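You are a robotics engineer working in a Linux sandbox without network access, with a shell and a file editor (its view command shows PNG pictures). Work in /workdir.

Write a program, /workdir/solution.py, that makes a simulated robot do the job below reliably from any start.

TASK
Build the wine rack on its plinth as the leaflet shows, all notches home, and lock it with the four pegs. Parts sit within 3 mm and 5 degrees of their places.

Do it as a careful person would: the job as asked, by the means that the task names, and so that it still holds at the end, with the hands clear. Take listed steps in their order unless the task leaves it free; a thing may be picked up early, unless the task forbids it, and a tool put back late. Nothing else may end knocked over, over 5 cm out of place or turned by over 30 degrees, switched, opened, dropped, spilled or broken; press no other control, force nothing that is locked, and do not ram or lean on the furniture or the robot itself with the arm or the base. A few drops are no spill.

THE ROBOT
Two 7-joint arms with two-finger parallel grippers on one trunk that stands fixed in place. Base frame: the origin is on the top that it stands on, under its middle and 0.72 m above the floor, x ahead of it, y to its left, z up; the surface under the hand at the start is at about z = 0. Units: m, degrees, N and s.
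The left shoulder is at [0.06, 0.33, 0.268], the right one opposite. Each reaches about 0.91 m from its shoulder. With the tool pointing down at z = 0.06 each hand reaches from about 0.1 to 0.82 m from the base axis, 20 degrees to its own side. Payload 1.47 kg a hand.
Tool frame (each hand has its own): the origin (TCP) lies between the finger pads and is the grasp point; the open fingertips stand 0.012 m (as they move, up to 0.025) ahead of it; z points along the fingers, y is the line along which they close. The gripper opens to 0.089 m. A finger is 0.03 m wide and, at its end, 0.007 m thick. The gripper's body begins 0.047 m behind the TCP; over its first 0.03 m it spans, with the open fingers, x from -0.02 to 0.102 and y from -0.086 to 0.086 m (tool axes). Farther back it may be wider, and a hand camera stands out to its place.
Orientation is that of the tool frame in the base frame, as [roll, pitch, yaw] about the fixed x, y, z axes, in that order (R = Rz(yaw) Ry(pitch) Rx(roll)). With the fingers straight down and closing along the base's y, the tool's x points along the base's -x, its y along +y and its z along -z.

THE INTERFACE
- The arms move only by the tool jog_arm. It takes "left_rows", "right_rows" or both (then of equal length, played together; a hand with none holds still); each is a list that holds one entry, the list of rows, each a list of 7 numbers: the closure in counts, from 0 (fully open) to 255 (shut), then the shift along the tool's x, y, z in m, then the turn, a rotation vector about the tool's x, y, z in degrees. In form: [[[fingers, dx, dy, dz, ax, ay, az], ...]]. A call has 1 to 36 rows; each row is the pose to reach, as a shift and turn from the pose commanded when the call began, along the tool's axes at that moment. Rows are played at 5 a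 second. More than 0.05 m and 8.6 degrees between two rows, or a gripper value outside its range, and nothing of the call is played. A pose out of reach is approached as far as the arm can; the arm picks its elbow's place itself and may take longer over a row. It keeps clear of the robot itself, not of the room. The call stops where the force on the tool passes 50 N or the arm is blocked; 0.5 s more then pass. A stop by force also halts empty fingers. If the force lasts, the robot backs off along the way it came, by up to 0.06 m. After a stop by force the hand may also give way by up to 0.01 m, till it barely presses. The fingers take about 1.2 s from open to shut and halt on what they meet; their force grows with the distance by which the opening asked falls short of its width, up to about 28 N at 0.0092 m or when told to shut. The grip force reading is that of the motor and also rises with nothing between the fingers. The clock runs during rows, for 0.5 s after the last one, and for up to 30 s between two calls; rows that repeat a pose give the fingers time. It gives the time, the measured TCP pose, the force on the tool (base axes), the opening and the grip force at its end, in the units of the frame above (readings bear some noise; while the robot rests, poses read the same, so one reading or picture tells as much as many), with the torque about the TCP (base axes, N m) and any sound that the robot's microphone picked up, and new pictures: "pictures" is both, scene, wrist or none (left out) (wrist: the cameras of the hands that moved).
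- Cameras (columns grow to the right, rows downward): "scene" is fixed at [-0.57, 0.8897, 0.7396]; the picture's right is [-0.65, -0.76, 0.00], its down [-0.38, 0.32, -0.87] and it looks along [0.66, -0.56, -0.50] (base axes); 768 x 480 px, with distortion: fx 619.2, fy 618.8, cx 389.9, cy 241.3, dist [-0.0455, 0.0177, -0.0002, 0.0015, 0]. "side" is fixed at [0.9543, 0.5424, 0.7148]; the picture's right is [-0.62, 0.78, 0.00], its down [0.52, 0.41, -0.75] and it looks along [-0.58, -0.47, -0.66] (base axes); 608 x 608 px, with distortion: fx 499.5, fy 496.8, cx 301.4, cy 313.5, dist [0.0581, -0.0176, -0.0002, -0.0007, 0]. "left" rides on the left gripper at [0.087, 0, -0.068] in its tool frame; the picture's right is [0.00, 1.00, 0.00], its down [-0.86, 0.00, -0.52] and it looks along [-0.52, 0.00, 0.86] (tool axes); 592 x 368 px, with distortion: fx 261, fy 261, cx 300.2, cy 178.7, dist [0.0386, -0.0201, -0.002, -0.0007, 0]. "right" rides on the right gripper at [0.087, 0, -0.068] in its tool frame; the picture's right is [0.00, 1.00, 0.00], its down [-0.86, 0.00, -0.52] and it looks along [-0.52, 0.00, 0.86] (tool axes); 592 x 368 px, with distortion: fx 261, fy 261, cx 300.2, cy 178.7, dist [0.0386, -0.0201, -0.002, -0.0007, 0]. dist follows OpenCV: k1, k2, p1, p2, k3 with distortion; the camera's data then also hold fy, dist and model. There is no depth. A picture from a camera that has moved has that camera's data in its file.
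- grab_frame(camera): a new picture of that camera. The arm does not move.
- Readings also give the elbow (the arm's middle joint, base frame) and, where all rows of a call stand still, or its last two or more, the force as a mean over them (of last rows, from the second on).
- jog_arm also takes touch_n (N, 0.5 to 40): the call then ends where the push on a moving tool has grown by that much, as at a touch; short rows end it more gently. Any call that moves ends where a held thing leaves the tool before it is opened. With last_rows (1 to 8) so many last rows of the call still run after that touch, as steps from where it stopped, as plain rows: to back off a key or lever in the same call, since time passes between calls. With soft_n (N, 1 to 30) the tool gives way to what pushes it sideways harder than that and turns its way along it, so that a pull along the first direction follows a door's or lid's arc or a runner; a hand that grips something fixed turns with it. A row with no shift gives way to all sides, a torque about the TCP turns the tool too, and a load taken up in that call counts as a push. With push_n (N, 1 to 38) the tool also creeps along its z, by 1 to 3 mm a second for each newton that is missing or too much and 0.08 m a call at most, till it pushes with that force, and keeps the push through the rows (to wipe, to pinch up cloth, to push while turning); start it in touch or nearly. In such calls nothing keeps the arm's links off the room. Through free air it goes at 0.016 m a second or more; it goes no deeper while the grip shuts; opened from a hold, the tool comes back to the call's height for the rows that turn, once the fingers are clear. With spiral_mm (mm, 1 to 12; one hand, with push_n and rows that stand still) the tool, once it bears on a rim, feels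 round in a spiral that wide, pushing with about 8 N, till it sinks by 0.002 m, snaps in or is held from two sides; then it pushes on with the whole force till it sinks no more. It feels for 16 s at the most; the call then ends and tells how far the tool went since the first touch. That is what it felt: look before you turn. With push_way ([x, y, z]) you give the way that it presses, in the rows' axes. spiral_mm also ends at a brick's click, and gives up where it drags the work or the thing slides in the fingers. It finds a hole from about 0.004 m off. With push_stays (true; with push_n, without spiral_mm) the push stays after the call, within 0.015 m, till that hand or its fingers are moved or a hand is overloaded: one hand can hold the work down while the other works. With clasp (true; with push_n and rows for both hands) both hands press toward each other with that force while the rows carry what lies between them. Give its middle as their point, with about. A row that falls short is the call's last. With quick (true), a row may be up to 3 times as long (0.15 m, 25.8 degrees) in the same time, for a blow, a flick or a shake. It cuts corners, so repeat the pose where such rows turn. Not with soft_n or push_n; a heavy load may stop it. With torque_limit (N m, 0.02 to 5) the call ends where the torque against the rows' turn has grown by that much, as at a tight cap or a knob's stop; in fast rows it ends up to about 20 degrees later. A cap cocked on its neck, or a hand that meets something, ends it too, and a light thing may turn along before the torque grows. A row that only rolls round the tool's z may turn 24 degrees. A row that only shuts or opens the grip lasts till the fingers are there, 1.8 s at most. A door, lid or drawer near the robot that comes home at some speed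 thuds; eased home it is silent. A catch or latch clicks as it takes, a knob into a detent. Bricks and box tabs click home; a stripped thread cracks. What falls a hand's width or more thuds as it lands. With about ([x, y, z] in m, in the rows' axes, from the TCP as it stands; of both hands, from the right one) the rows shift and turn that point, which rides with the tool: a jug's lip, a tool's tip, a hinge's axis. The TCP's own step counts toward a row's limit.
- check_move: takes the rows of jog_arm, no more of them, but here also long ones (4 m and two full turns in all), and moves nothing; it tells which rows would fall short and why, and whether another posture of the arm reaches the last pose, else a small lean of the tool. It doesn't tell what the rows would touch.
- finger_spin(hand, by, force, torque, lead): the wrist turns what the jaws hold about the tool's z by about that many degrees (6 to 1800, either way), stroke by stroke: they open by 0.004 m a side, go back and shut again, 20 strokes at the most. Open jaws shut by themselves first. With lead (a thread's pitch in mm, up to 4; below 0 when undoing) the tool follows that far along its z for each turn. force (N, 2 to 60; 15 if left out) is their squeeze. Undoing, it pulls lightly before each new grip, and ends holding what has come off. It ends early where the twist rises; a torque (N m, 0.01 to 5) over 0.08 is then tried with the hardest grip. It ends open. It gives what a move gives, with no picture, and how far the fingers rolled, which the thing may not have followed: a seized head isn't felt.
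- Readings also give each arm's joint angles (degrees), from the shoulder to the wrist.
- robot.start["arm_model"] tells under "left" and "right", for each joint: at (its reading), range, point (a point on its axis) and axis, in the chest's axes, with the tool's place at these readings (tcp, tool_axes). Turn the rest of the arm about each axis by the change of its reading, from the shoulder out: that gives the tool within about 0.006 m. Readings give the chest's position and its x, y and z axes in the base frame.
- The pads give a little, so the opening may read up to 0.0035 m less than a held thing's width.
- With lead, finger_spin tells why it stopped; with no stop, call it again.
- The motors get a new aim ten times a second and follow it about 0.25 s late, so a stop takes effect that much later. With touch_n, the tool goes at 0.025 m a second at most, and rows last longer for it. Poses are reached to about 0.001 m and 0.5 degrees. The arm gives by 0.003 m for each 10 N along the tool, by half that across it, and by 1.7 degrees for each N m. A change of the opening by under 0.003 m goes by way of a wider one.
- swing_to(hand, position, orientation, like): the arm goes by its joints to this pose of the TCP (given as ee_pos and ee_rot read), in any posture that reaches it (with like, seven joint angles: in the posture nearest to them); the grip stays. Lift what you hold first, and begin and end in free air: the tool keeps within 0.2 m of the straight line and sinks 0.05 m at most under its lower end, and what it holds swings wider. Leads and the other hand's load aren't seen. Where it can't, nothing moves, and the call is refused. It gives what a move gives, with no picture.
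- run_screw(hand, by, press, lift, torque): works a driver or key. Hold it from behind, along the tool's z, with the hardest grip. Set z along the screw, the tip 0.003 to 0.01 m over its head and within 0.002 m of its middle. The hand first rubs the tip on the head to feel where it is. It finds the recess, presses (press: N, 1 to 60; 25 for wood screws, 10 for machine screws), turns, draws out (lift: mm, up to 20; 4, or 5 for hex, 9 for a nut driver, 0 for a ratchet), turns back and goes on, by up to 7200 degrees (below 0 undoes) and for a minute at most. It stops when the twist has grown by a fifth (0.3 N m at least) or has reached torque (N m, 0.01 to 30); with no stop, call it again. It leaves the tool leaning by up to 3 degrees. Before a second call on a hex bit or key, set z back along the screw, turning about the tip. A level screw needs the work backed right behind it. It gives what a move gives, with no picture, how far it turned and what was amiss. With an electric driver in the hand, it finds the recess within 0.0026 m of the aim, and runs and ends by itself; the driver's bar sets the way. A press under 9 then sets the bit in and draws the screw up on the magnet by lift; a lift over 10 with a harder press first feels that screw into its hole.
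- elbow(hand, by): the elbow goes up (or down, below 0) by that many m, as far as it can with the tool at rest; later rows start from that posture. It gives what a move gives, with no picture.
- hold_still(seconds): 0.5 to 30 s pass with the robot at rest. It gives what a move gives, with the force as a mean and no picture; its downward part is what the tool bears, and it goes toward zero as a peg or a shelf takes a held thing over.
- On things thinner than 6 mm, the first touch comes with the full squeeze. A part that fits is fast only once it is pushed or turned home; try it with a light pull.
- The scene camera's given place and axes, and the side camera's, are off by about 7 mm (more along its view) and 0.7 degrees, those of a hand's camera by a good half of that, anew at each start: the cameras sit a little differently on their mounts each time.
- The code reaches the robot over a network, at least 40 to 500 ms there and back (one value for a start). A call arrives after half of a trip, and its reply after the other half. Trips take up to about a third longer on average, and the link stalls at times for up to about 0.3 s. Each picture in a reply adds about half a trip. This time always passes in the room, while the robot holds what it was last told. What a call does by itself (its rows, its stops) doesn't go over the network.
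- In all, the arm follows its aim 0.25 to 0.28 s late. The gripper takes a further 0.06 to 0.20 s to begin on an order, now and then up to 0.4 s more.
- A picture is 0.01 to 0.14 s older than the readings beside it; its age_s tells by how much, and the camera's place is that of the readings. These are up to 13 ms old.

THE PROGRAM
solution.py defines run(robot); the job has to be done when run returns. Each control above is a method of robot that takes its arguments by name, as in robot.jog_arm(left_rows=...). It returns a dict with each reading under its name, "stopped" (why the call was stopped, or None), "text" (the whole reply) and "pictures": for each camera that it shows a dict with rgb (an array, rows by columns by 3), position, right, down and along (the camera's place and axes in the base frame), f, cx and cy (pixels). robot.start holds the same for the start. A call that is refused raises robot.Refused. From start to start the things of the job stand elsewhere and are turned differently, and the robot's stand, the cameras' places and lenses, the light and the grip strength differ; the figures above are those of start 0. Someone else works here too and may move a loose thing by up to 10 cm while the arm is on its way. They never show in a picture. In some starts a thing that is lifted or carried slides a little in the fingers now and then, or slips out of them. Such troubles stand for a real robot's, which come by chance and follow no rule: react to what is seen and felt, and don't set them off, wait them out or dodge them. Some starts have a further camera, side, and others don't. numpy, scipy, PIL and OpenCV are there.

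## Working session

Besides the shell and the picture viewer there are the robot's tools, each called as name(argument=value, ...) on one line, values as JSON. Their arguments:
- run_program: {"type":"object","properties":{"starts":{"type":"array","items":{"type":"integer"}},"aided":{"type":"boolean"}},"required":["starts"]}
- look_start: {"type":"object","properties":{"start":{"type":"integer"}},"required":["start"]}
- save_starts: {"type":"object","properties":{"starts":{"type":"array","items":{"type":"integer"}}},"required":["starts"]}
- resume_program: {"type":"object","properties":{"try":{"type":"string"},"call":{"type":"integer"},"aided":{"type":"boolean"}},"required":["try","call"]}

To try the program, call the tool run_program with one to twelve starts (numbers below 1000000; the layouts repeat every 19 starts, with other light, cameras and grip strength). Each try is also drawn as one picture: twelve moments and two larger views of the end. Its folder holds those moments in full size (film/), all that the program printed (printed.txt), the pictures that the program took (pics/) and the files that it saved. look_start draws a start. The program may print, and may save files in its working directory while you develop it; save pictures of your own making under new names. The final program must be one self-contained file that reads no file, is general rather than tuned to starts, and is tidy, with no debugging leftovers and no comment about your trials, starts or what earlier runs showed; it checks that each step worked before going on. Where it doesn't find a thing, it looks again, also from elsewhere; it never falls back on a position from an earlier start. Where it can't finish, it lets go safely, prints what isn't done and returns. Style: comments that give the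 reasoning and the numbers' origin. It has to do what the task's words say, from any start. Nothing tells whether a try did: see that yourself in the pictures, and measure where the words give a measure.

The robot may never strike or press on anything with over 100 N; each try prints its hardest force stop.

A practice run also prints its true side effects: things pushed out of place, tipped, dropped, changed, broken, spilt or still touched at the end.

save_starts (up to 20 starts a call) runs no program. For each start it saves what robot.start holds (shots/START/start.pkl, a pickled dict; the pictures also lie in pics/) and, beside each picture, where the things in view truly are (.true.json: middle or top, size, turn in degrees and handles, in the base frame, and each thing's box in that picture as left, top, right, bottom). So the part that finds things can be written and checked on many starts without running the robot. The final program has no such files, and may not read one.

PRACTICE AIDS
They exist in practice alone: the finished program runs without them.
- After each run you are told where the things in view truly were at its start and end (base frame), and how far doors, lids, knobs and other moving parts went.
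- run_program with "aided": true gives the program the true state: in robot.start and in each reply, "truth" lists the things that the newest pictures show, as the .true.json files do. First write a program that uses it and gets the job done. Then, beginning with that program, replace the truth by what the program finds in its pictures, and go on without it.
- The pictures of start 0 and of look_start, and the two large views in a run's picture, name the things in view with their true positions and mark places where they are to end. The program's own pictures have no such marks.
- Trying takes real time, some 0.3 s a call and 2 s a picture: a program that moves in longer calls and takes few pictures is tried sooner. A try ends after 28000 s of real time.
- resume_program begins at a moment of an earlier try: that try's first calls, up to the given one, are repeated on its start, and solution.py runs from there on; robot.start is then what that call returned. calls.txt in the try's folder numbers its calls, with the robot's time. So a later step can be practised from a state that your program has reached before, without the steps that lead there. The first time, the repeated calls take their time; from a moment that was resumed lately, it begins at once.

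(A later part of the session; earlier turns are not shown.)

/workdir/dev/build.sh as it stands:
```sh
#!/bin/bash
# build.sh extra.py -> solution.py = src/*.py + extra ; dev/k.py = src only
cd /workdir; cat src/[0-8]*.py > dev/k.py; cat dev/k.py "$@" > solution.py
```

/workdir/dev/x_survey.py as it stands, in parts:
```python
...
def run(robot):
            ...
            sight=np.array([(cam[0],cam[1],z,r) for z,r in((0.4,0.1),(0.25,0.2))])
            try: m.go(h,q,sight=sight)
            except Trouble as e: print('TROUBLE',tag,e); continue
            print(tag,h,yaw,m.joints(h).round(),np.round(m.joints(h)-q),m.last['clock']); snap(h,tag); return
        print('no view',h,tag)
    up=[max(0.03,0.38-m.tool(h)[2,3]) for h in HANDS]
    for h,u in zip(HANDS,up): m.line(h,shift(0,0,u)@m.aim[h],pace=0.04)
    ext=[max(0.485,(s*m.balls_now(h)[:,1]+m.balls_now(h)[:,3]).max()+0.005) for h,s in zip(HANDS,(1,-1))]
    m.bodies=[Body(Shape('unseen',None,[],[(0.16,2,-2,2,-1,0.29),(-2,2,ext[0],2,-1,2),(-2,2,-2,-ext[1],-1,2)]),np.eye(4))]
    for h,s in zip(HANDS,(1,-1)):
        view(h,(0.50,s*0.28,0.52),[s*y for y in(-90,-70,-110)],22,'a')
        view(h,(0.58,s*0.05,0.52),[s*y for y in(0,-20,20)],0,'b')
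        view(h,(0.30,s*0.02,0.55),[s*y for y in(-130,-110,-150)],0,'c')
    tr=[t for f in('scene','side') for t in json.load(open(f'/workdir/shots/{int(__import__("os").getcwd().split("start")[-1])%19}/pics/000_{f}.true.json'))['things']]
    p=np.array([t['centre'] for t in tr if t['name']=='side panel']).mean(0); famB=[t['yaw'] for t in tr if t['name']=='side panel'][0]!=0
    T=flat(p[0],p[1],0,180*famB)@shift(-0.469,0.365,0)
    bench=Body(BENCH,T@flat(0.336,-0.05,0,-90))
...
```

run_program(starts=[0,18])

```text
start 0: the program ran to its end; ended at 39 s after 15 calls; force stops 0; side effects: none; picture: runs/005_start0/film.png
truly, at the start (base frame, m): rack plinth middle [0.38, -0.03, 0.011], turned -90.0 degrees; notched runner middle [0.057, -0.163, 0.015], turned -91.0 degrees; notched runner middle [0.332, -0.564, 0.015], turned 158.0 degrees; scalloped rail middle [0.18, 0.304, 0.022], turned -89.0 degrees; scalloped rail middle [0.266, 0.34, 0.028], turned -90.0 degrees; side panel middle [0.469, -0.287, 0.059], turned 0.0 degrees; side panel middle [0.469, -0.339, 0.059], turned 0.0 degrees; scalloped rail middle [0.308, 0.34, 0.028], turned -90.0 degrees; scalloped rail middle [0.35, 0.34, 0.028], turned -90.0 degrees; side panel middle [0.469, -0.391, 0.059], turned 0.0 degrees; side panel middle [0.469, -0.443, 0.059], turned 0.0 degrees; scalloped rail middle [0.392, 0.34, 0.028], turned -90.0 degrees; scalloped rail middle [0.434, 0.34, 0.028], turned -90.0 degrees; dark top bar middle [0.3, -0.365, 0.023], turned -90.0 degrees; dark top bar middle [0.342, -0.365, 0.023], turned -90.0 degrees; locking peg middle [0.089, 0.177, 0.007], turned 160.0 degrees
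truly, at the end (base frame, m): rack plinth middle [0.38, -0.03, 0.011], turned -90.0 degrees; notched runner middle [0.057, -0.163, 0.015], turned -91.0 degrees; notched runner middle [0.332, -0.564, 0.015], turned 158.0 degrees; scalloped rail middle [0.18, 0.304, 0.022], turned -89.0 degrees; scalloped rail middle [0.266, 0.34, 0.028], turned -90.0 degrees; side panel middle [0.469, -0.287, 0.059], turned 0.0 degrees; side panel middle [0.469, -0.339, 0.059], turned 0.0 degrees; scalloped rail middle [0.308, 0.34, 0.028], turned -90.0 degrees; scalloped rail middle [0.35, 0.34, 0.028], turned -90.0 degrees; side panel middle [0.469, -0.391, 0.059], turned 0.0 degrees; side panel middle [0.469, -0.443, 0.059], turned 0.0 degrees; scalloped rail middle [0.392, 0.34, 0.028], turned -90.0 degrees; scalloped rail middle [0.434, 0.34, 0.028], turned -90.0 degrees; dark top bar middle [0.3, -0.365, 0.023], turned -90.0 degrees; dark top bar middle [0.342, -0.365, 0.023], turned -90.0 degrees; locking peg middle [0.089, 0.177, 0.007], turned 160.0 degrees
TROUBLE a no free way for the left arm
TROUBLE a no free way for the left arm
TROUBLE a no free way for the left arm
no view left a
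TROUBLE b no free way for the left arm
TROUBLE b no free way for the left arm
TROUBLE b no free way for the left arm
no view left b
TROUBLE c no free way for the left arm
TROUBLE c no free way for the left arm
TROUBLE c no free way for the left arm
no view left c
no view right a
no view right b
no view right c
g2 right 14.795105798356715 [103. -44.   3. 139. -29.  85.  93.] [-5. -0.  3.  0.  2. -2. -3.] 12.8
g3 right 93.30982586360112 [ 19.  -5.  -3. 110.  32.  71. -86.] [ 3.  0. -3. -0. -0.  0.  0.] 17.8
g4 right -121.47276063040974 [-30. -44.   1. 139. -31.  87.  95.] [-1. -0.  1.  0.  0. -1. -1.] 22.9
g5 right 41.81147443028041 [-35. -16.  -3. 120.  31.  72. -88.] [ 3.  0. -3. -0. -1. -0.  1.] 28.1
g0 left -17.390837620086167 [-71. -44.  -3. 139.  29.  86. -93.] [ 5. -0. -3.  0. -2. -2.  2.] 33.4
g1 left 69.32925907443854 [ 10. -20.   1. 123. -32.  74.  89.] [-1.  0.  1. -0.  0. -0. -0.] 38.5
real 38.342379331588745

start 18: the program ran to its end; ended at 45 s after 21 calls; force stops 0; side effects: none; picture: runs/005_start18/film.png
truly, at the start (base frame, m): rack plinth middle [0.443, -0.164, 0.011], turned -168.0 degrees; notched runner middle [0.839, 0.154, 0.015], turned 135.0 degrees; notched runner middle [0.692, 0.115, 0.021], turned 90.0 degrees; scalloped rail middle [0.726, -0.59, 0.028], turned 90.0 degrees; scalloped rail middle [0.684, -0.59, 0.028], turned 90.0 degrees; side panel middle [0.481, 0.037, 0.059], turned 180.0 degrees; side panel middle [0.481, 0.089, 0.059], turned 180.0 degrees; scalloped rail middle [0.642, -0.59, 0.028], turned 90.0 degrees; scalloped rail middle [0.872, -0.462, 0.022], turned -111.0 degrees; side panel middle [0.481, 0.141, 0.059], turned 180.0 degrees; side panel middle [0.481, 0.193, 0.059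], turned 180.0 degrees; scalloped rail middle [0.558, -0.59, 0.028], turned 90.0 degrees; scalloped rail middle [0.476, -0.568, 0.022], turned 95.0 degrees; dark top bar middle [0.65, 0.115, 0.023], turned 90.0 degrees; dark top bar middle [0.615, 0.26, 0.017], turned 160.0 degrees; locking peg middle [0.685, -0.062, 0.007], turned 34.0 degrees
truly, at the end (base frame, m): rack plinth middle [0.443, -0.164, 0.011], turned -168.0 degrees; notched runner middle [0.839, 0.154, 0.015], turned 135.0 degrees; notched runner middle [0.692, 0.115, 0.021], turned 90.0 degrees; scalloped rail middle [0.726, -0.59, 0.028], turned 90.0 degrees; scalloped rail middle [0.684, -0.59, 0.028], turned 90.0 degrees; side panel middle [0.481, 0.037, 0.059], turned 180.0 degrees; side panel middle [0.481, 0.089, 0.059], turned 180.0 degrees; scalloped rail middle [0.642, -0.59, 0.028], turned 90.0 degrees; scalloped rail middle [0.872, -0.462, 0.022], turned -111.0 degrees; side panel middle [0.481, 0.141, 0.059], turned 180.0 degrees; side panel middle [0.481, 0.193, 0.059], turned 180.0 degrees; scalloped rail middle [0.558, -0.59, 0.028], turned 90.0 degrees; scalloped rail middle [0.476, -0.568, 0.022], turned 95.0 degrees; dark top bar middle [0.65, 0.115, 0.023], turned 90.0 degrees; dark top bar middle [0.615, 0.26, 0.017], turned 160.0 degrees; locking peg middle [0.685, -0.062, 0.007], turned 34.0 degrees
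no view left a
b left 0 [ 36.  -4.   1. 100. -21.  59.  43.] [-1.  0.  1. -0.  0.  0. -0.] 7.0
c left -130 [ 27. -14.  -0. 100.  31. 100. -99.] [ 0. -0. -0.  0. -0. -0.  0.] 11.1
a right 90 [ -2.  -3.  -6.  85.   9.  99. -97.] [ 7.  0. -6.  0. -0. -0.  1.] 18.8
no view right b
no view right c
g0 right -82.99925532067587 [ -7.  20.  -3.  79. -30.  74.  80.] [ 2. -0. -3.  0.  1. -1. -0.] 23.7
g1 right 21.61108354782585 [-54.  -4.  -1. 109.  32.  71. -86.] [ 1. -0. -1. -0. -0. -0.  0.] 28.2
g2 right -50.216320469525186 [ 22.  20.   1.  78. -31.  74.  80.] [-1.  0.  1. -0. -0.  0.  0.] 33.1
g3 right 77.84138629457806 [ -2. -21.  -1. 124.  32.  74. -89.] [ 1. -0. -1.  0. -0. -0.  0.] 37.7
g4 left 51.69866914474945 [ 23.  20.  -2.  78. -30.  74.  80.] [ 1. -0. -2.  0.  1. -0. -0.] 42.5
g5 left 44.76528876851156 [ 34. -22.   2. 125. -31.  74.  89.] [-3. -0.  2.  0.  1. -1. -1.] 44.9
real 40.75638294219971
```

```bash
cd /workdir; sed -i 's/(0.16,2,-2,2,-1,0.29)/(0.215,2,-2,2,-1,0.28)/' dev/x_survey.py; dev/build.sh dev/x_survey.py
```

```text
(no output)
```

run_program(starts=[0,1,2,3,4,5,6,7,8,9])

```text
start 0: the program ran to its end; ended at 65 s after 26 calls; force stops 0; side effects: none; picture: runs/006_start0/film.png
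truly, at the start (base frame, m): rack plinth middle [0.38, -0.03, 0.011], turned -90.0 degrees; notched runner middle [0.057, -0.163, 0.015], turned -91.0 degrees; notched runner middle [0.332, -0.564, 0.015], turned 158.0 degrees; scalloped rail middle [0.18, 0.304, 0.022], turned -89.0 degrees; scalloped rail middle [0.266, 0.34, 0.028], turned -90.0 degrees; side panel middle [0.469, -0.287, 0.059], turned 0.0 degrees; side panel middle [0.469, -0.339, 0.059], turned 0.0 degrees; scalloped rail middle [0.308, 0.34, 0.028], turned -90.0 degrees; scalloped rail middle [0.35, 0.34, 0.028], turned -90.0 degrees; side panel middle [0.469, -0.391, 0.059], turned 0.0 degrees; side panel middle [0.469, -0.443, 0.059], turned 0.0 degrees; scalloped rail middle [0.392, 0.34, 0.028], turned -90.0 degrees; scalloped rail middle [0.434, 0.34, 0.028], turned -90.0 degrees; dark top bar middle [0.3, -0.365, 0.023], turned -90.0 degrees; dark top bar middle [0.342, -0.365, 0.023], turned -90.0 degrees; locking peg middle [0.089, 0.177, 0.007], turned 160.0 degrees
truly, at the end (base frame, m): rack plinth middle [0.38, -0.03, 0.011], turned -90.0 degrees; notched runner middle [0.057, -0.163, 0.015], turned -91.0 degrees; notched runner middle [0.332, -0.564, 0.015], turned 158.0 degrees; scalloped rail middle [0.18, 0.304, 0.022], turned -89.0 degrees; scalloped rail middle [0.266, 0.34, 0.028], turned -90.0 degrees; side panel middle [0.469, -0.287, 0.059], turned 0.0 degrees; side panel middle [0.469, -0.339, 0.059], turned 0.0 degrees; scalloped rail middle [0.308, 0.34, 0.028], turned -90.0 degrees; scalloped rail middle [0.35, 0.34, 0.028], turned -90.0 degrees; side panel middle [0.469, -0.391, 0.059], turned 0.0 degrees; side panel middle [0.469, -0.443, 0.059], turned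 0.0 degrees; scalloped rail middle [0.392, 0.34, 0.028], turned -90.0 degrees; scalloped rail middle [0.434, 0.34, 0.028], turned -90.0 degrees; dark top bar middle [0.3, -0.365, 0.023], turned -90.0 degrees; dark top bar middle [0.342, -0.365, 0.023], turned -90.0 degrees; locking peg middle [0.089, 0.177, 0.007], turned 160.0 degrees
a left -90 [ -4.  -3.  -4.  85.   9.  98. -97.] [ 4. -0. -4.  0. -0. -0. -0.] 9.7
TROUBLE b no free way for the left arm
b left -20 [ 28.  -8.   3. 107.  -6.  51.  13.] [-3. -0.  3. -0.  1.  0. -1.] 14.5
TROUBLE c no free way for the left arm
TROUBLE c no free way for the left arm
TROUBLE c no free way for the left arm
no view left c
no view right a
b right 0 [ 26.  -4.  10. 101. -20.  59.  43.] [-10.  -0.  10.   0.   1.  -0.  -1.] 25.3
c right 150 [  27.   -2.    2.   86.   28.  111. -114.] [-2.  0.  2. -0.  0.  0. -0.] 29.9
g2 right 14.795105798356715 [103. -44.   3. 139. -29.  86.  93.] [-5. -0.  3.  0.  2. -2. -3.] 40.5
g3 right 93.30982586360112 [ 20.  -6.  -4. 110.  32.  71. -86.] [ 4. -0. -4.  0. -0. -0.  0.] 45.6
g4 right -121.47276063040974 [-30. -44.   1. 139. -30.  87.  95.] [-1. -0.  1.  0.  1. -1. -1.] 50.7
g5 right 41.81147443028041 [-34. -17.  -3. 120.  31.  72. -88.] [ 4.  0. -3. -0. -1. -0.  1.] 55.9
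g0 left -17.390837620086167 [-71. -44.  -3. 139.  29.  86. -93.] [ 4.  0. -3.  0. -2. -1.  2.] 59.5
g1 left 69.32925907443854 [ 10. -20.   1. 123. -32.  74.  89.] [-1.  0.  1. -0.  0. -0. -0.] 64.5
real 56.9918897151947

start 1: the program ran to its end; ended at 53 s after 28 calls; force stops 0; side effects: none; picture: runs/006_start1/film.png
truly, at the start (base frame, m): rack plinth middle [0.415, 0.192, 0.011], turned -14.0 degrees; notched runner middle [0.73, 0.398, 0.015], turned 91.0 degrees; notched runner middle [0.545, 0.62, 0.015], turned 173.0 degrees; scalloped rail middle [0.676, -0.24, 0.028], turned 90.0 degrees; scalloped rail middle [0.804, -0.171, 0.022], turned -109.0 degrees; side panel middle [0.431, 0.387, 0.059], turned 180.0 degrees; side panel middle [0.431, 0.439, 0.059], turned 180.0 degrees; scalloped rail middle [0.592, -0.24, 0.028], turned 90.0 degrees; scalloped rail middle [0.55, -0.24, 0.028], turned 90.0 degrees; side panel middle [0.431, 0.491, 0.059], turned 180.0 degrees; side panel middle [0.431, 0.543, 0.059], turned 180.0 degrees; scalloped rail middle [0.508, -0.24, 0.028], turned 90.0 degrees; scalloped rail middle [0.466, -0.24, 0.028], turned 90.0 degrees; dark top bar middle [0.6, 0.465, 0.023], turned 90.0 degrees; dark top bar middle [0.826, 0.239, 0.017], turned -105.0 degrees; locking peg middle [0.393, -0.01, 0.007], turned 137.0 degrees
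truly, at the end (base frame, m): rack plinth middle [0.415, 0.192, 0.011], turned -14.0 degrees; notched runner middle [0.73, 0.398, 0.015], turned 91.0 degrees; notched runner middle [0.545, 0.62, 0.015], turned 173.0 degrees; scalloped rail middle [0.676, -0.24, 0.028], turned 90.0 degrees; scalloped rail middle [0.804, -0.171, 0.022], turned -109.0 degrees; side panel middle [0.431, 0.387, 0.059], turned 180.0 degrees; side panel middle [0.431, 0.439, 0.059], turned 180.0 degrees; scalloped rail middle [0.592, -0.24, 0.028], turned 90.0 degrees; scalloped rail middle [0.55, -0.24, 0.028], turned 90.0 degrees; side panel middle [0.431, 0.491, 0.059], turned 180.0 degrees; side panel middle [0.431, 0.543, 0.059], turned 180.0 degrees; scalloped rail middle [0.508, -0.24, 0.028], turned 90.0 degrees; scalloped rail middle [0.466, -0.24, 0.028], turned 90.0 degrees; dark top bar middle [0.6, 0.465, 0.023], turned 90.0 degrees; dark top bar middle [0.826, 0.239, 0.017], turned -105.0 degrees; locking peg middle [0.393, -0.01, 0.007], turned 137.0 degrees
no view left a
b left 0 [ 38.  -4.  -2. 101. -21.  59.  44.] [ 2.  0. -2. -0. -0.  0.  0.] 13.6
c left -130 [ 29. -14.  -2. 100.  30. 100. -99.] [ 2.  0. -2. -0. -0. -0.  0.] 17.5
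a right 90 [ -8.  -2.  -1.  85.   9.  99. -97.] [ 1.  0. -1. -0. -0.  0.  0.] 19.2
b right 0 [ 25.  -4.  11. 101. -20.  59.  43.] [-12.  -0.  11.  -0.   1.  -0.  -1.] 24.6
c right 130 [ 29. -14.  -2. 100.  30. 100. -99.] [ 2. -0. -2.  0. -1. -0.  1.] 28.4
g0 right -57.55177098206172 [ 17.  20.  -1.  79. -30.  74.  80.] [ 1. -0. -1.  0.  1. -0. -0.] 33.0
g1 right 64.86006983008811 [-22. -34.   0. 133.  32.  80. -92.] [-0.  0.  0. -0.  0.  0. -0.] 37.5
g2 left -74.33458656423306 [  1.  20.   0.  78.  31.  74. -80.] [ 0.  0.  0. -0. -0.  0.  0.] 39.8
g3 left 33.060682808049265 [ 52. -26.  -1. 128. -33.  76.  91.] [ 2.  0. -1. -0. -1.  0.  1.] 44.2
g4 left -41.16799907210779 [-31.  20.  -2.  79.  32.  74. -81.] [ 2. -0. -2.  0.  1.  0. -1.] 48.8
g5 left 94.14702715875546 [-14. -20.   1. 124. -32.  74.  89.] [-1. -0.  1.  0.  0. -0.  0.] 53.2
real 53.703420877456665

start 2: the program ran to its end; ended at 58 s after 29 calls; force stops 0; side effects: none; picture: runs/006_start2/film.png
truly, at the start (base frame, m): rack plinth middle [0.488, -0.18, 0.011], turned -155.0 degrees; notched runner middle [0.096, -0.549, 0.015], turned 62.0 degrees; notched runner middle [0.153, -0.331, 0.015], turned 100.0 degrees; scalloped rail middle [0.224, 0.24, 0.028], turned -90.0 degrees; scalloped rail middle [0.266, 0.24, 0.028], turned -90.0 degrees; side panel middle [0.469, -0.387, 0.059], turned 0.0 degrees; side panel middle [0.469, -0.439, 0.059], turned 0.0 degrees; scalloped rail middle [0.308, 0.24, 0.028], turned -90.0 degrees; scalloped rail middle [0.35, 0.24, 0.028], turned -90.0 degrees; side panel middle [0.469, -0.491, 0.059], turned 0.0 degrees; side panel middle [0.469, -0.543, 0.059], turned 0.0 degrees; scalloped rail middle [0.392, 0.24, 0.028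], turned -90.0 degrees; scalloped rail middle [0.434, 0.24, 0.028], turned -90.0 degrees; dark top bar middle [0.3, -0.465, 0.023], turned -90.0 degrees; dark top bar middle [0.384, -0.663, 0.017], turned -157.0 degrees; locking peg middle [0.157, 0.086, 0.007], turned -17.0 degrees
truly, at the end (base frame, m): rack plinth middle [0.488, -0.18, 0.011], turned -155.0 degrees; notched runner middle [0.096, -0.549, 0.015], turned 62.0 degrees; notched runner middle [0.153, -0.331, 0.015], turned 100.0 degrees; scalloped rail middle [0.224, 0.24, 0.028], turned -90.0 degrees; scalloped rail middle [0.266, 0.24, 0.028], turned -90.0 degrees; side panel middle [0.469, -0.387, 0.059], turned 0.0 degrees; side panel middle [0.469, -0.439, 0.059], turned 0.0 degrees; scalloped rail middle [0.308, 0.24, 0.028], turned -90.0 degrees; scalloped rail middle [0.35, 0.24, 0.028], turned -90.0 degrees; side panel middle [0.469, -0.491, 0.059], turned 0.0 degrees; side panel middle [0.469, -0.543, 0.059], turned 0.0 degrees; scalloped rail middle [0.392, 0.24, 0.028], turned -90.0 degrees; scalloped rail middle [0.434, 0.24, 0.028], turned -90.0 degrees; dark top bar middle [0.3, -0.465, 0.023], turned -90.0 degrees; dark top bar middle [0.384, -0.663, 0.017], turned -157.0 degrees; locking peg middle [0.157, 0.086, 0.007], turned -17.0 degrees
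a left -70 [ -6. -10.  -2.  94.   9.  94. -77.] [ 2.  0. -2. -0. -0.  0.  0.] 7.8
b left 0 [ 31.  -4.   5. 100. -20.  59.  43.] [-5.  0.  5. -0.  1.  0. -0.] 11.2
c left -130 [ 27. -14.  -0. 100.  31. 100. -99.] [ 0.  0. -0. -0. -0.  0.  0.] 15.9
a right 90 [ -3.  -2.  -6.  85.   9.  99. -97.] [ 6.  0. -6. -0. -0.  0.  0.] 23.7
b right 0 [ 29.  -4.   7. 101. -20.  59.  43.] [-7. -0.  7.  0.  1. -0. -0.] 27.5
c right 130 [ 28. -14.  -1. 100.  30. 100. -99.] [ 1.  0. -1. -0. -0.  0.  1.] 32.2
g2 right 7.098036636677378 [ 95. -44.   3. 139. -29.  86.  93.] [-5.  0.  3.  0.  2. -2. -3.] 37.0
g3 right 82.89435647689031 [  4. -14.   0. 118.  32.  72. -88.] [ 0. -0.  0.  0. -0.  0. -0.] 41.6
g4 right -132.4356094854349 [-39. -44.  -0. 139. -31.  87.  96.] [ 0. -0. -0.  0. -0.  0. -0.] 46.3
g5 right 30.593738863243978 [-46.  -9.  -2. 114.  32.  71. -87.] [ 2. -0. -2.  0. -0. -0.  0.] 50.9
g0 left -81.60617246538078 [-12. -44.   1. 139.  31.  87. -96.] [-1. -0.  1. -0.  0.  0. -0.] 53.4
g1 left 55.95835321285475 [ 23. -20.   2. 124. -31.  74.  88.] [-2.  0.  2. -0.  1. -0. -1.] 58.0
real 51.19277572631836

start 3: the program ran to its end; ended at 54 s after 21 calls; force stops 0; side effects: none; picture: runs/006_start3/film.png
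truly, at the start (base frame, m): rack plinth middle [0.468, 0.179, 0.011], turned -164.0 degrees; notched runner middle [0.122, -0.039, 0.015], turned 97.0 degrees; notched runner middle [0.358, -0.383, 0.015], turned 47.0 degrees; scalloped rail middle [0.224, 0.54, 0.028], turned -90.0 degrees; scalloped rail middle [0.266, 0.54, 0.028], turned -90.0 degrees; side panel middle [0.469, -0.087, 0.059], turned 0.0 degrees; side panel middle [0.469, -0.139, 0.059], turned 0.0 degrees; scalloped rail middle [0.308, 0.54, 0.028], turned -90.0 degrees; scalloped rail middle [0.124, 0.605, 0.022], turned -82.0 degrees; side panel middle [0.469, -0.191, 0.059], turned 0.0 degrees; side panel middle [0.469, -0.243, 0.059], turned 0.0 degrees; scalloped rail middle [0.392, 0.54, 0.028], turned -90.0 degrees; scalloped rail middle [0.434, 0.54, 0.028], turned -90.0 degrees; dark top bar middle [0.3, -0.165, 0.023], turned -90.0 degrees; dark top bar middle [0.342, -0.165, 0.023], turned -90.0 degrees; locking peg middle [0.344, -0.014, 0.007], turned -6.0 degrees
truly, at the end (base frame, m): rack plinth middle [0.468, 0.179, 0.011], turned -164.0 degrees; notched runner middle [0.122, -0.039, 0.015], turned 97.0 degrees; notched runner middle [0.358, -0.383, 0.015], turned 47.0 degrees; scalloped rail middle [0.224, 0.54, 0.028], turned -90.0 degrees; scalloped rail middle [0.266, 0.54, 0.028], turned -90.0 degrees; side panel middle [0.469, -0.087, 0.059], turned 0.0 degrees; side panel middle [0.469, -0.139, 0.059], turned 0.0 degrees; scalloped rail middle [0.308, 0.54, 0.028], turned -90.0 degrees; scalloped rail middle [0.124, 0.605, 0.022], turned -82.0 degrees; side panel middle [0.469, -0.191, 0.059], turned 0.0 degrees; side panel middle [0.469, -0.243, 0.059],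 turned 0.0 degrees; scalloped rail middle [0.392, 0.54, 0.028], turned -90.0 degrees; scalloped rail middle [0.434, 0.54, 0.028], turned -90.0 degrees; dark top bar middle [0.3, -0.165, 0.023], turned -90.0 degrees; dark top bar middle [0.342, -0.165, 0.023], turned -90.0 degrees; locking peg middle [0.344, -0.014, 0.007], turned -6.0 degrees
a left -90 [ -5.  -3.  -3.  85.   9.  99. -97.] [ 3. -0. -3. -0. -0. -0.  0.] 10.5
TROUBLE b no free way for the left arm
TROUBLE b no free way for the left arm
TROUBLE b no free way for the left arm
no view left b
TROUBLE c no free way for the left arm
TROUBLE c no free way for the left arm
TROUBLE c no free way for the left arm
no view left c
no view right a
b right 0 [ 32.  -4.   4. 101. -21.  59.  44.] [-4.  0.  4. -0.  0.  0.  0.] 22.1
c right 150 [  32.   -2.   -3.   87.   28.  110. -114.] [ 3. -0. -3.  0. -0. -0. -0.] 27.3
g4 right 98.45643589921062 [  5. -44.   0. 139.  31.  87. -96.] [-1. -0.  0.  0.  0. -0. -0.] 30.2
g5 right 68.04719612753469 [-13. -20.   0. 123.  32.  74. -89.] [-0.  0.  0. -0. -0.  1.  0.] 32.5
g0 left 14.329442245237217 [-102.  -44.   -3.  139.   29.   86.  -93.] [ 5. -0. -3.  0. -2. -2.  2.] 36.3
g1 left 92.39799538640773 [-17.  -6.   2. 111. -32.  71.  86.] [-2.  0.  2. -0.  0. -0. -0.] 41.7
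g2 left -127.14070757909532 [ 33. -44.   1. 139.  31.  87. -96.] [-1. -0.  1.  0.  0. -0. -0.] 47.2
g3 left 37.10741812638233 [ 39. -14.   2. 118. -31.  72.  88.] [-3.  0.  2. -0.  1. -0. -1.] 52.7
real 53.12083601951599

start 4: the program ran to its end; ended at 67 s after 28 calls; force stops 0; side effects: none; picture: runs/006_start4/film.png
truly, at the start (base frame, m): rack plinth middle [0.464, -0.048, 0.011], turned -28.0 degrees; notched runner middle [0.475, -0.527, 0.015], turned 163.0 degrees; notched runner middle [0.094, -0.243, 0.015], turned -168.0 degrees; scalloped rail middle [0.204, 0.284, 0.029], turned -95.0 degrees; scalloped rail middle [0.266, 0.34, 0.028], turned -90.0 degrees; side panel middle [0.469, -0.287, 0.059], turned 0.0 degrees; side panel middle [0.469, -0.339, 0.059], turned 0.0 degrees; scalloped rail middle [0.308, 0.34, 0.028], turned -90.0 degrees; scalloped rail middle [0.35, 0.34, 0.028], turned -90.0 degrees; side panel middle [0.469, -0.391, 0.059], turned 0.0 degrees; side panel middle [0.469, -0.443, 0.059], turned 0.0 degrees; scalloped rail middle [0.392, 0.34, 0.028], turned -90.0 degrees; scalloped rail middle [0.434, 0.34, 0.028], turned -90.0 degrees; dark top bar middle [0.3, -0.365, 0.023], turned -90.0 degrees; dark top bar middle [0.196, -0.496, 0.017], turned -30.0 degrees; locking peg middle [0.479, 0.172, 0.007], turned -22.0 degrees
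truly, at the end (base frame, m): rack plinth middle [0.464, -0.048, 0.011], turned -28.0 degrees; notched runner middle [0.475, -0.527, 0.015], turned 163.0 degrees; notched runner middle [0.094, -0.243, 0.015], turned -168.0 degrees; scalloped rail middle [0.204, 0.284, 0.029], turned -95.0 degrees; scalloped rail middle [0.266, 0.34, 0.028], turned -90.0 degrees; side panel middle [0.469, -0.287, 0.059], turned 0.0 degrees; side panel middle [0.469, -0.339, 0.059], turned 0.0 degrees; scalloped rail middle [0.308, 0.34, 0.028], turned -90.0 degrees; scalloped rail middle [0.35, 0.34, 0.028], turned -90.0 degrees; side panel middle [0.469, -0.391, 0.059], turned 0.0 degrees; side panel middle [0.469, -0.443, 0.059], turned 0.0 degrees; scalloped rail middle [0.392, 0.34, 0.028], turned -90.0 degrees; scalloped rail middle [0.434, 0.34, 0.028], turned -90.0 degrees; dark top bar middle [0.3, -0.365, 0.023], turned -90.0 degrees; dark top bar middle [0.196, -0.496, 0.017], turned -30.0 degrees; locking peg middle [0.479, 0.172, 0.007], turned -22.0 degrees
no view left a
b left 0 [ 32.  -4.   5. 101. -21.  59.  44.] [-5. -0.  5.  0.  0. -0. -0.] 7.0
c left -130 [ 28. -14.  -1. 100.  31. 100. -99.] [ 1.  0. -1. -0. -0.  0.  0.] 11.7
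a right 90 [ -4.  -3.  -5.  85.   9.  98. -97.] [ 5. -0. -5.  0. -0. -0.  0.] 19.2
b right 0 [ 27.  -4.   9. 101. -20.  59.  43.] [-9. -0.  9.  0.  1. -0. -0.] 23.9
c right 130 [ 26. -14.   0. 100.  31. 100. -99.] [-0. -0.  0.  0. -0.  0.  0.] 28.5
g2 right 14.819334082664938 [103. -44.   3. 139. -29.  85.  93.] [-5. -0.  3.  0.  2. -2. -3.] 40.5
g3 right 93.32538927120837 [ 20.  -6.  -3. 110.  32.  71. -86.] [ 3. -0. -3.  0. -0. -0.  0.] 45.9
g4 right -121.48719207683958 [-30. -44.   1. 139. -31.  87.  95.] [-1. -0.  1.  0.  0. -1. -1.] 51.3
g5 right 41.819625572724746 [-34. -16.  -3. 120.  31.  73. -88.] [ 4.  0. -3. -0. -1. -0.  1.] 56.7
g0 left -17.31253604509932 [-72. -44.  -3. 139.  29.  86. -93.] [ 4. -0. -3.  0. -2. -1.  2.] 60.1
g1 left 69.34450614112116 [ 10. -20.   1. 123. -32.  74.  88.] [-1. -0.  1.  0.  1. -0. -1.] 65.5
real 56.563902139663696

start 5: the program ran to its end; ended at 45 s after 21 calls; force stops 0; side effects: none; picture: runs/006_start5/film.png
truly, at the start (base frame, m): rack plinth middle [0.363, 0.14, 0.011], turned -90.0 degrees; notched runner middle [0.566, -0.305, 0.015], turned -177.0 degrees; notched runner middle [0.258, -0.165, 0.021], turned -90.0 degrees; scalloped rail middle [0.224, 0.54, 0.028], turned -90.0 degrees; scalloped rail middle [0.266, 0.54, 0.028], turned -90.0 degrees; side panel middle [0.469, -0.087, 0.059], turned 0.0 degrees; side panel middle [0.469, -0.139, 0.059], turned 0.0 degrees; scalloped rail middle [0.308, 0.54, 0.028], turned -90.0 degrees; scalloped rail middle [0.35, 0.54, 0.028], turned -90.0 degrees; side panel middle [0.469, -0.191, 0.059], turned 0.0 degrees; side panel middle [0.469, -0.243, 0.059], turned 0.0 degrees; scalloped rail middle [0.392, 0.54, 0.028], turned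 -90.0 degrees; scalloped rail middle [0.434, 0.54, 0.028], turned -90.0 degrees; dark top bar middle [0.3, -0.165, 0.023], turned -90.0 degrees; dark top bar middle [0.123, -0.085, 0.017], turned 96.0 degrees; locking peg middle [0.015, 0.443, 0.007], turned 50.0 degrees
truly, at the end (base frame, m): rack plinth middle [0.363, 0.14, 0.011], turned -90.0 degrees; notched runner middle [0.566, -0.305, 0.015], turned -177.0 degrees; notched runner middle [0.258, -0.165, 0.021], turned -90.0 degrees; scalloped rail middle [0.224, 0.54, 0.028], turned -90.0 degrees; scalloped rail middle [0.266, 0.54, 0.028], turned -90.0 degrees; side panel middle [0.469, -0.087, 0.059], turned 0.0 degrees; side panel middle [0.469, -0.139, 0.059], turned 0.0 degrees; scalloped rail middle [0.308, 0.54, 0.028], turned -90.0 degrees; scalloped rail middle [0.35, 0.54, 0.028], turned -90.0 degrees; side panel middle [0.469, -0.191, 0.059], turned 0.0 degrees; side panel middle [0.469, -0.243, 0.059], turned 0.0 degrees; scalloped rail middle [0.392, 0.54, 0.028], turned -90.0 degrees; scalloped rail middle [0.434, 0.54, 0.028], turned -90.0 degrees; dark top bar middle [0.3, -0.165, 0.023], turned -90.0 degrees; dark top bar middle [0.123, -0.085, 0.017], turned 96.0 degrees; locking peg middle [0.015, 0.443, 0.007], turned 50.0 degrees
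a left -90 [-18.  -3.   9.  85.   9.  99. -98.] [-10.   0.   9.  -0.   0.  -0.  -1.] 8.1
TROUBLE b no free way for the left arm
TROUBLE b no free way for the left arm
TROUBLE b no free way for the left arm
no view left b
TROUBLE c no free way for the left arm
TROUBLE c no free way for the left arm
TROUBLE c no free way for the left arm
no view left c
no view right a
b right 0 [ 38.  -4.  -1. 101. -21.  59.  43.] [ 1. -0. -1. -0.  0.  0. -0.] 19.2
c right 150 [  37.   -2.   -8.   87.   28.  110. -114.] [ 8. -0. -8.  0. -0. -0.  0.] 23.5
g4 right 98.31711207530496 [  5. -43.   0. 139.  31.  87. -96.] [-0.  0.  0. -0.  0.  0. -0.] 25.8
g5 right 68.00761526338601 [-13. -20.   0. 123.  32.  74. -89.] [-0.  0.  0. -0.  0.  0. -0.] 27.6
g0 left 14.312881134270754 [-102.  -44.   -3.  139.   29.   85.  -93.] [ 5. -0. -3.  0. -2. -2.  2.] 30.5
g1 left 92.36920693959438 [-17.  -6.   2. 111. -32.  71.  87.] [-2.  0.  2. -0.  0. -0.  0.] 35.3
g2 left -127.17487981097446 [ 33. -43.   0. 139.  31.  88. -96.] [-1.  0.  0. -0.  0.  0. -0.] 40.2
g3 left 37.07316737286096 [ 38. -14.   4. 118. -31.  72.  88.] [-4.  0.  4.  0.  1. -1. -1.] 45.0
real 50.627007246017456

start 6: the program ran to its end; ended at 59 s after 27 calls; force stops 0; side effects: none; picture: runs/006_start6/film.png
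truly, at the start (base frame, m): rack plinth middle [0.536, 0.134, 0.011], turned -175.0 degrees; notched runner middle [0.867, 0.416, 0.018], turned -36.0 degrees; notched runner middle [0.717, 0.607, 0.015], turned 6.0 degrees; scalloped rail middle [0.776, -0.24, 0.028], turned 90.0 degrees; scalloped rail middle [0.734, -0.24, 0.028], turned 90.0 degrees; side panel middle [0.531, 0.387, 0.059], turned 180.0 degrees; side panel middle [0.531, 0.439, 0.059], turned 180.0 degrees; scalloped rail middle [0.692, -0.24, 0.028], turned 90.0 degrees; scalloped rail middle [0.65, -0.24, 0.028], turned 90.0 degrees; side panel middle [0.531, 0.491, 0.059], turned 180.0 degrees; side panel middle [0.531, 0.543, 0.059], turned 180.0 degrees; scalloped rail middle [0.608, -0.24, 0.028], turned 90.0 degrees; scalloped rail middle [0.566, -0.24, 0.028], turned 90.0 degrees; dark top bar middle [0.7, 0.465, 0.023], turned 90.0 degrees; dark top bar middle [0.528, 0.316, 0.017], turned 8.0 degrees; locking peg middle [0.754, 0.267, 0.007], turned -163.0 degrees
truly, at the end (base frame, m): rack plinth middle [0.536, 0.134, 0.011], turned -175.0 degrees; notched runner middle [0.867, 0.416, 0.018], turned -36.0 degrees; notched runner middle [0.717, 0.607, 0.015], turned 6.0 degrees; scalloped rail middle [0.776, -0.24, 0.028], turned 90.0 degrees; scalloped rail middle [0.734, -0.24, 0.028], turned 90.0 degrees; side panel middle [0.531, 0.387, 0.059], turned 180.0 degrees; side panel middle [0.531, 0.439, 0.059], turned 180.0 degrees; scalloped rail middle [0.692, -0.24, 0.028], turned 90.0 degrees; scalloped rail middle [0.65, -0.24, 0.028], turned 90.0 degrees; side panel middle [0.531, 0.491, 0.059], turned 180.0 degrees; side panel middle [0.531, 0.543, 0.059], turned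 180.0 degrees; scalloped rail middle [0.608, -0.24, 0.028], turned 90.0 degrees; scalloped rail middle [0.566, -0.24, 0.028], turned 90.0 degrees; dark top bar middle [0.7, 0.465, 0.023], turned 90.0 degrees; dark top bar middle [0.528, 0.316, 0.017], turned 8.0 degrees; locking peg middle [0.754, 0.267, 0.007], turned -163.0 degrees
no view left a
b left 0 [ 38.  -4.  -2. 101. -22.  59.  44.] [ 2.  0. -2. -0. -0. -0.  0.] 7.5
c left -130 [  27.  -14.   -0.  100.   31.  100. -100.] [ 0. -0. -0.  0. -0. -0. -0.] 16.8
a right 90 [ -8.  -3.  -1.  85.   9.  99. -97.] [ 1. -0. -1.  0. -0. -0.  0.] 18.9
b right 0 [ 25.  -4.  11. 101. -20.  59.  43.] [-12.   0.  11.  -0.   1.  -0.  -0.] 25.0
c right 130 [ 29. -14.  -2. 100.  30. 100. -99.] [ 2. -0. -2.  0. -1. -0.  0.] 29.4
g0 right -57.86308914624274 [ 18.  20.  -2.  78. -30.  74.  80.] [ 2. -0. -2.  0.  1. -0. -1.] 34.5
g1 right 63.7805685343011 [-15. -16.  -1. 120.  32.  72. -88.] [ 1. -0. -1.  0. -0. -0. -0.] 39.3
g2 left -72.61932229343077 [ -0.  20.  -1.  78.  31.  75. -80.] [ 1.  0. -1. -1.  0.  0.  0.] 42.8
g3 left 38.372873716083205 [ 37. -10.   3. 114. -32.  71.  87.] [-3. -0.  3.  0.  0. -0. -1.] 48.4
g4 left -43.379243086107934 [-30.  20.  -0.  78.  31.  75. -80.] [ 0.  0. -0. -0.  0.  0. -0.] 53.2
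g5 left 87.86246898247626 [-11.  -5.  -0. 109. -32.  71.  86.] [ 0. -0. -0.  0.  0. -0. -0.] 58.1
real 48.98560881614685

start 7: the program ran to its end; ended at 53 s after 27 calls; force stops 0; side effects: none; picture: runs/006_start7/film.png
truly, at the start (base frame, m): rack plinth middle [0.51, 0.142, 0.011], turned 92.0 degrees; notched runner middle [0.73, 0.455, 0.02], turned -177.0 degrees; notched runner middle [0.824, 0.255, 0.015], turned 121.0 degrees; scalloped rail middle [0.676, -0.24, 0.028], turned 90.0 degrees; scalloped rail middle [0.634, -0.24, 0.028], turned 90.0 degrees; side panel middle [0.431, 0.387, 0.059], turned 180.0 degrees; side panel middle [0.431, 0.439, 0.059], turned 180.0 degrees; scalloped rail middle [0.592, -0.24, 0.028], turned 90.0 degrees; scalloped rail middle [0.55, -0.24, 0.028], turned 90.0 degrees; side panel middle [0.431, 0.491, 0.059], turned 180.0 degrees; side panel middle [0.431, 0.543, 0.059], turned 180.0 degrees; scalloped rail middle [0.508, -0.24, 0.028], turned 90.0 degrees; scalloped rail middle [0.466, -0.24, 0.028], turned 90.0 degrees; dark top bar middle [0.6, 0.465, 0.023], turned 90.0 degrees; dark top bar middle [0.649, 0.633, 0.017], turned 177.0 degrees; locking peg middle [0.802, -0.203, 0.007], turned -134.0 degrees
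truly, at the end (base frame, m): rack plinth middle [0.51, 0.142, 0.011], turned 92.0 degrees; notched runner middle [0.73, 0.455, 0.02], turned -177.0 degrees; notched runner middle [0.824, 0.255, 0.015], turned 121.0 degrees; scalloped rail middle [0.676, -0.24, 0.028], turned 90.0 degrees; scalloped rail middle [0.634, -0.24, 0.028], turned 90.0 degrees; side panel middle [0.431, 0.387, 0.059], turned 180.0 degrees; side panel middle [0.431, 0.439, 0.059], turned 180.0 degrees; scalloped rail middle [0.592, -0.24, 0.028], turned 90.0 degrees; scalloped rail middle [0.55, -0.24, 0.028], turned 90.0 degrees; side panel middle [0.431, 0.491, 0.059], turned 180.0 degrees; side panel middle [0.431, 0.543, 0.059], turned 180.0 degrees; scalloped rail middle [0.508, -0.24, 0.028], turned 90.0 degrees; scalloped rail middle [0.466, -0.24, 0.028], turned 90.0 degrees; dark top bar middle [0.6, 0.465, 0.023], turned 90.0 degrees; dark top bar middle [0.649, 0.633, 0.017], turned 177.0 degrees; locking peg middle [0.802, -0.203, 0.007], turned -134.0 degrees
no view left a
b left 0 [ 31.  -4.   5. 101. -21.  59.  44.] [-5. -0.  5.  0.  0. -0.  0.] 7.0
c left -130 [ 28. -14.  -1. 100.  30. 100. -99.] [ 2.  0. -1.  0. -0. -0.  0.] 15.6
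a right 90 [ -7.  -3.  -1.  85.   9.  99. -97.] [ 1. -0. -1.  0. -0. -0.  0.] 17.4
b right 0 [ 24.  -4.  12. 101. -20.  59.  43.] [-12.  -0.  12.   0.   1.  -0.  -1.] 22.9
c right 130 [ 28. -14.  -1. 100.  30. 100. -99.] [ 1.  0. -1. -0. -0.  0.  0.] 26.9
g0 right -57.56058696321387 [ 17.  20.  -2.  78. -30.  74.  79.] [ 1.  0. -2. -0.  1.  0. -1.] 31.6
g1 right 64.84127820081687 [-22. -34.   0. 133.  32.  80. -92.] [-0. -0.  0. -0.  0.  0. -0.] 36.3
g2 left -74.33832065975503 [  1.  20.  -0.  78.  31.  75. -80.] [ 0.  0. -0. -0. -0.  1.  0.] 38.6
g3 left 33.06089344254807 [ 52. -26.  -1. 128. -32.  77.  91.] [ 2.  0. -1. -0. -1.  0.  0.] 43.1
g4 left -41.18026000726559 [-30.  20.  -3.  78.  32.  75. -81.] [ 2.  0. -3. -0.  1.  1. -1.] 47.7
g5 left 94.12091059297923 [-14. -20.   1. 124. -32.  74.  89.] [-1. -0.  1.  0.  0. -0. -0.] 52.2
real 50.18684196472168

start 8: the program ran to its end; ended at 50 s after 26 calls; force stops 0; side effects: none; picture: runs/006_start8/film.png
truly, at the start (base frame, m): rack plinth middle [0.544, 0.135, 0.011], turned 92.0 degrees; notched runner middle [0.842, 0.315, 0.015], turned 101.0 degrees; notched runner middle [0.741, 0.463, 0.015], turned 80.0 degrees; scalloped rail middle [0.814, -0.218, 0.022], turned 53.0 degrees; scalloped rail middle [0.634, -0.24, 0.028], turned 90.0 degrees; side panel middle [0.431, 0.387, 0.059], turned 180.0 degrees; side panel middle [0.431, 0.439, 0.059], turned 180.0 degrees; scalloped rail middle [0.592, -0.24, 0.028], turned 90.0 degrees; scalloped rail middle [0.55, -0.24, 0.028], turned 90.0 degrees; side panel middle [0.431, 0.491, 0.059], turned 180.0 degrees; side panel middle [0.431, 0.543, 0.059], turned 180.0 degrees; scalloped rail middle [0.508, -0.24, 0.028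], turned 90.0 degrees; scalloped rail middle [0.466, -0.24, 0.028], turned 90.0 degrees; dark top bar middle [0.6, 0.465, 0.023], turned 90.0 degrees; dark top bar middle [0.376, 0.676, 0.017], turned 160.0 degrees; locking peg middle [0.787, 0.102, 0.007], turned -17.0 degrees
truly, at the end (base frame, m): rack plinth middle [0.544, 0.135, 0.011], turned 92.0 degrees; notched runner middle [0.842, 0.315, 0.015], turned 101.0 degrees; notched runner middle [0.741, 0.463, 0.015], turned 80.0 degrees; scalloped rail middle [0.814, -0.218, 0.022], turned 53.0 degrees; scalloped rail middle [0.634, -0.24, 0.028], turned 90.0 degrees; side panel middle [0.431, 0.387, 0.059], turned 180.0 degrees; side panel middle [0.431, 0.439, 0.059], turned 180.0 degrees; scalloped rail middle [0.592, -0.24, 0.028], turned 90.0 degrees; scalloped rail middle [0.55, -0.24, 0.028], turned 90.0 degrees; side panel middle [0.431, 0.491, 0.059], turned 180.0 degrees; side panel middle [0.431, 0.543, 0.059], turned 180.0 degrees; scalloped rail middle [0.508, -0.24, 0.028], turned 90.0 degrees; scalloped rail middle [0.466, -0.24, 0.028], turned 90.0 degrees; dark top bar middle [0.6, 0.465, 0.023], turned 90.0 degrees; dark top bar middle [0.376, 0.676, 0.017], turned 160.0 degrees; locking peg middle [0.787, 0.102, 0.007], turned -17.0 degrees
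no view left a
b left 0 [ 36.  -4.   0. 101. -21.  59.  43.] [-0. -0.  0.  0.  0. -0. -0.] 7.2
c left -130 [ 28. -14.  -1. 100.  30. 100. -99.] [ 2. -0. -1.  0. -0. -0.  0.] 10.9
a right 90 [ -0.  -2.  -8.  85.   9.  99. -97.] [ 8.  0. -8. -0. -0. -0.  0.] 18.2
b right 0 [ 31.  -4.   5. 101. -21.  59.  44.] [-5.  0.  5. -0.  0. -0. -0.] 21.9
c right 130 [  27.  -14.    0.  100.   31.  100. -100.] [-0.  0.  0. -0.  0.  0.  0.] 26.4
g0 right -57.584952064739326 [ 18.  20.  -3.  79. -30.  74.  80.] [ 2. -0. -3.  1.  1. -1. -0.] 30.8
g1 right 64.79309210165766 [-22. -34.   0. 133.  32.  80. -92.] [-0. -0.  0.  0.  0.  0. -0.] 35.0
g2 left -74.36123022380002 [ -0.  20.   2.  78.  30.  74. -80.] [-1.  0.  2. -0. -1.  0.  0.] 37.6
g3 left 33.02233866208901 [ 52. -26.  -2. 128. -32.  76.  91.] [ 2. -0. -2.  0. -1.  0.  0.] 41.8
g4 left -41.202131610091925 [-32.  20.  -1.  78.  31.  74. -80.] [ 1.  0. -1. -0.  0.  0.  0.] 46.0
g5 left 94.08763886276743 [-15. -20.   1. 124. -32.  74.  89.] [-2.  0.  1.  0.  1. -0. -1.] 50.2
real 48.91315221786499

start 9: the program ran to its end; ended at 60 s after 27 calls; force stops 0; side effects: none; picture: runs/006_start9/film.png
truly, at the start (base frame, m): rack plinth middle [0.321, 0.161, 0.011], turned -95.0 degrees; notched runner middle [0.642, 0.527, 0.02], turned -90.0 degrees; notched runner middle [0.577, 0.171, 0.015], turned 11.0 degrees; scalloped rail middle [0.676, -0.24, 0.028], turned 90.0 degrees; scalloped rail middle [0.819, -0.152, 0.022], turned 112.0 degrees; side panel middle [0.431, 0.387, 0.059], turned 180.0 degrees; side panel middle [0.431, 0.439, 0.059], turned 180.0 degrees; scalloped rail middle [0.592, -0.24, 0.028], turned 90.0 degrees; scalloped rail middle [0.55, -0.24, 0.028], turned 90.0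 degrees; side panel middle [0.431, 0.491, 0.059], turned 180.0 degrees; side panel middle [0.431, 0.543, 0.059], turned 180.0 degrees; scalloped rail middle [0.413, -0.303, 0.022], turned -89.0 degrees; scalloped rail middle [0.466, -0.24, 0.028], turned 90.0 degrees; dark top bar middle [0.817, 0.308, 0.017], turned -77.0 degrees; dark top bar middle [0.557, 0.531, 0.022], turned 92.0 degrees; locking peg middle [0.659, 0.296, 0.007], turned -22.0 degrees
truly, at the end (base frame, m): rack plinth middle [0.321, 0.161, 0.011], turned -95.0 degrees; notched runner middle [0.642, 0.527, 0.02], turned -90.0 degrees; notched runner middle [0.577, 0.171, 0.015], turned 11.0 degrees; scalloped rail middle [0.676, -0.24, 0.028], turned 90.0 degrees; scalloped rail middle [0.819, -0.152, 0.022], turned 112.0 degrees; side panel middle [0.431, 0.387, 0.059], turned 180.0 degrees; side panel middle [0.431, 0.439, 0.059], turned 180.0 degrees; scalloped rail middle [0.592, -0.24, 0.028], turned 90.0 degrees; scalloped rail middle [0.55, -0.24, 0.028], turned 90.0 degrees; side panel middle [0.431, 0.491, 0.059], turned 180.0 degrees; side panel middle [0.431, 0.543, 0.059], turned 180.0 degrees; scalloped rail middle [0.413, -0.303, 0.022], turned -89.0 degrees; scalloped rail middle [0.466, -0.24, 0.028], turned 90.0 degrees; dark top bar middle [0.817, 0.308, 0.017], turned -77.0 degrees; dark top bar middle [0.557, 0.531, 0.022], turned 92.0 degrees; locking peg middle [0.659, 0.296, 0.007], turned -22.0 degrees
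no view left a
b left 0 [ 31.  -4.   6. 101. -21.  59.  44.] [-6.  0.  6. -0.  0.  0. -0.] 7.6
c left -130 [ 26. -14.   0. 100.  31. 100. -99.] [-0.  0.  0. -0. -0.  0.  0.] 16.4
a right 90 [ -7.  -3.  -1.  85.   9.  99. -97.] [ 1. -0. -1. -0. -0.  0.  0.] 19.3
b right 0 [ 26.  -4.  10. 101. -20.  59.  43.] [-11.   0.  10.   0.   1.  -0.  -1.] 26.2
c right 130 [ 30. -14.  -2. 101.  30. 100. -99.] [ 3. -0. -2.  0. -0. -1.  0.] 30.7
g0 right -57.567328417502814 [ 17.  20.  -1.  78. -30.  74.  80.] [ 1.  0. -1. -0.  1. -0. -0.] 35.9
g1 right 64.83064643098282 [-22. -34.   0. 133.  32.  80. -92.] [-0.  0.  0. -0.  0.  0. -0.] 41.0
g2 left -74.35377433383383 [  1.  20.   0.  78.  31.  75. -80.] [-0.  0.  0. -1. -0.  0.  0.] 43.8
g3 left 33.02187387007427 [ 52. -26.  -2. 128. -32.  77.  91.] [ 2. -0. -2. -0. -1.  0.  0.] 48.8
g4 left -41.17761060860313 [-32.  20.  -0.  78.  31.  74. -80.] [ 0. -0. -0. -0.  0.  0.  0.] 53.9
g5 left 94.13988889140177 [-16. -20.   2. 124. -31.  74.  88.] [-3.  0.  2. -0.  1. -0. -1.] 58.9
real 54.80033230781555
```

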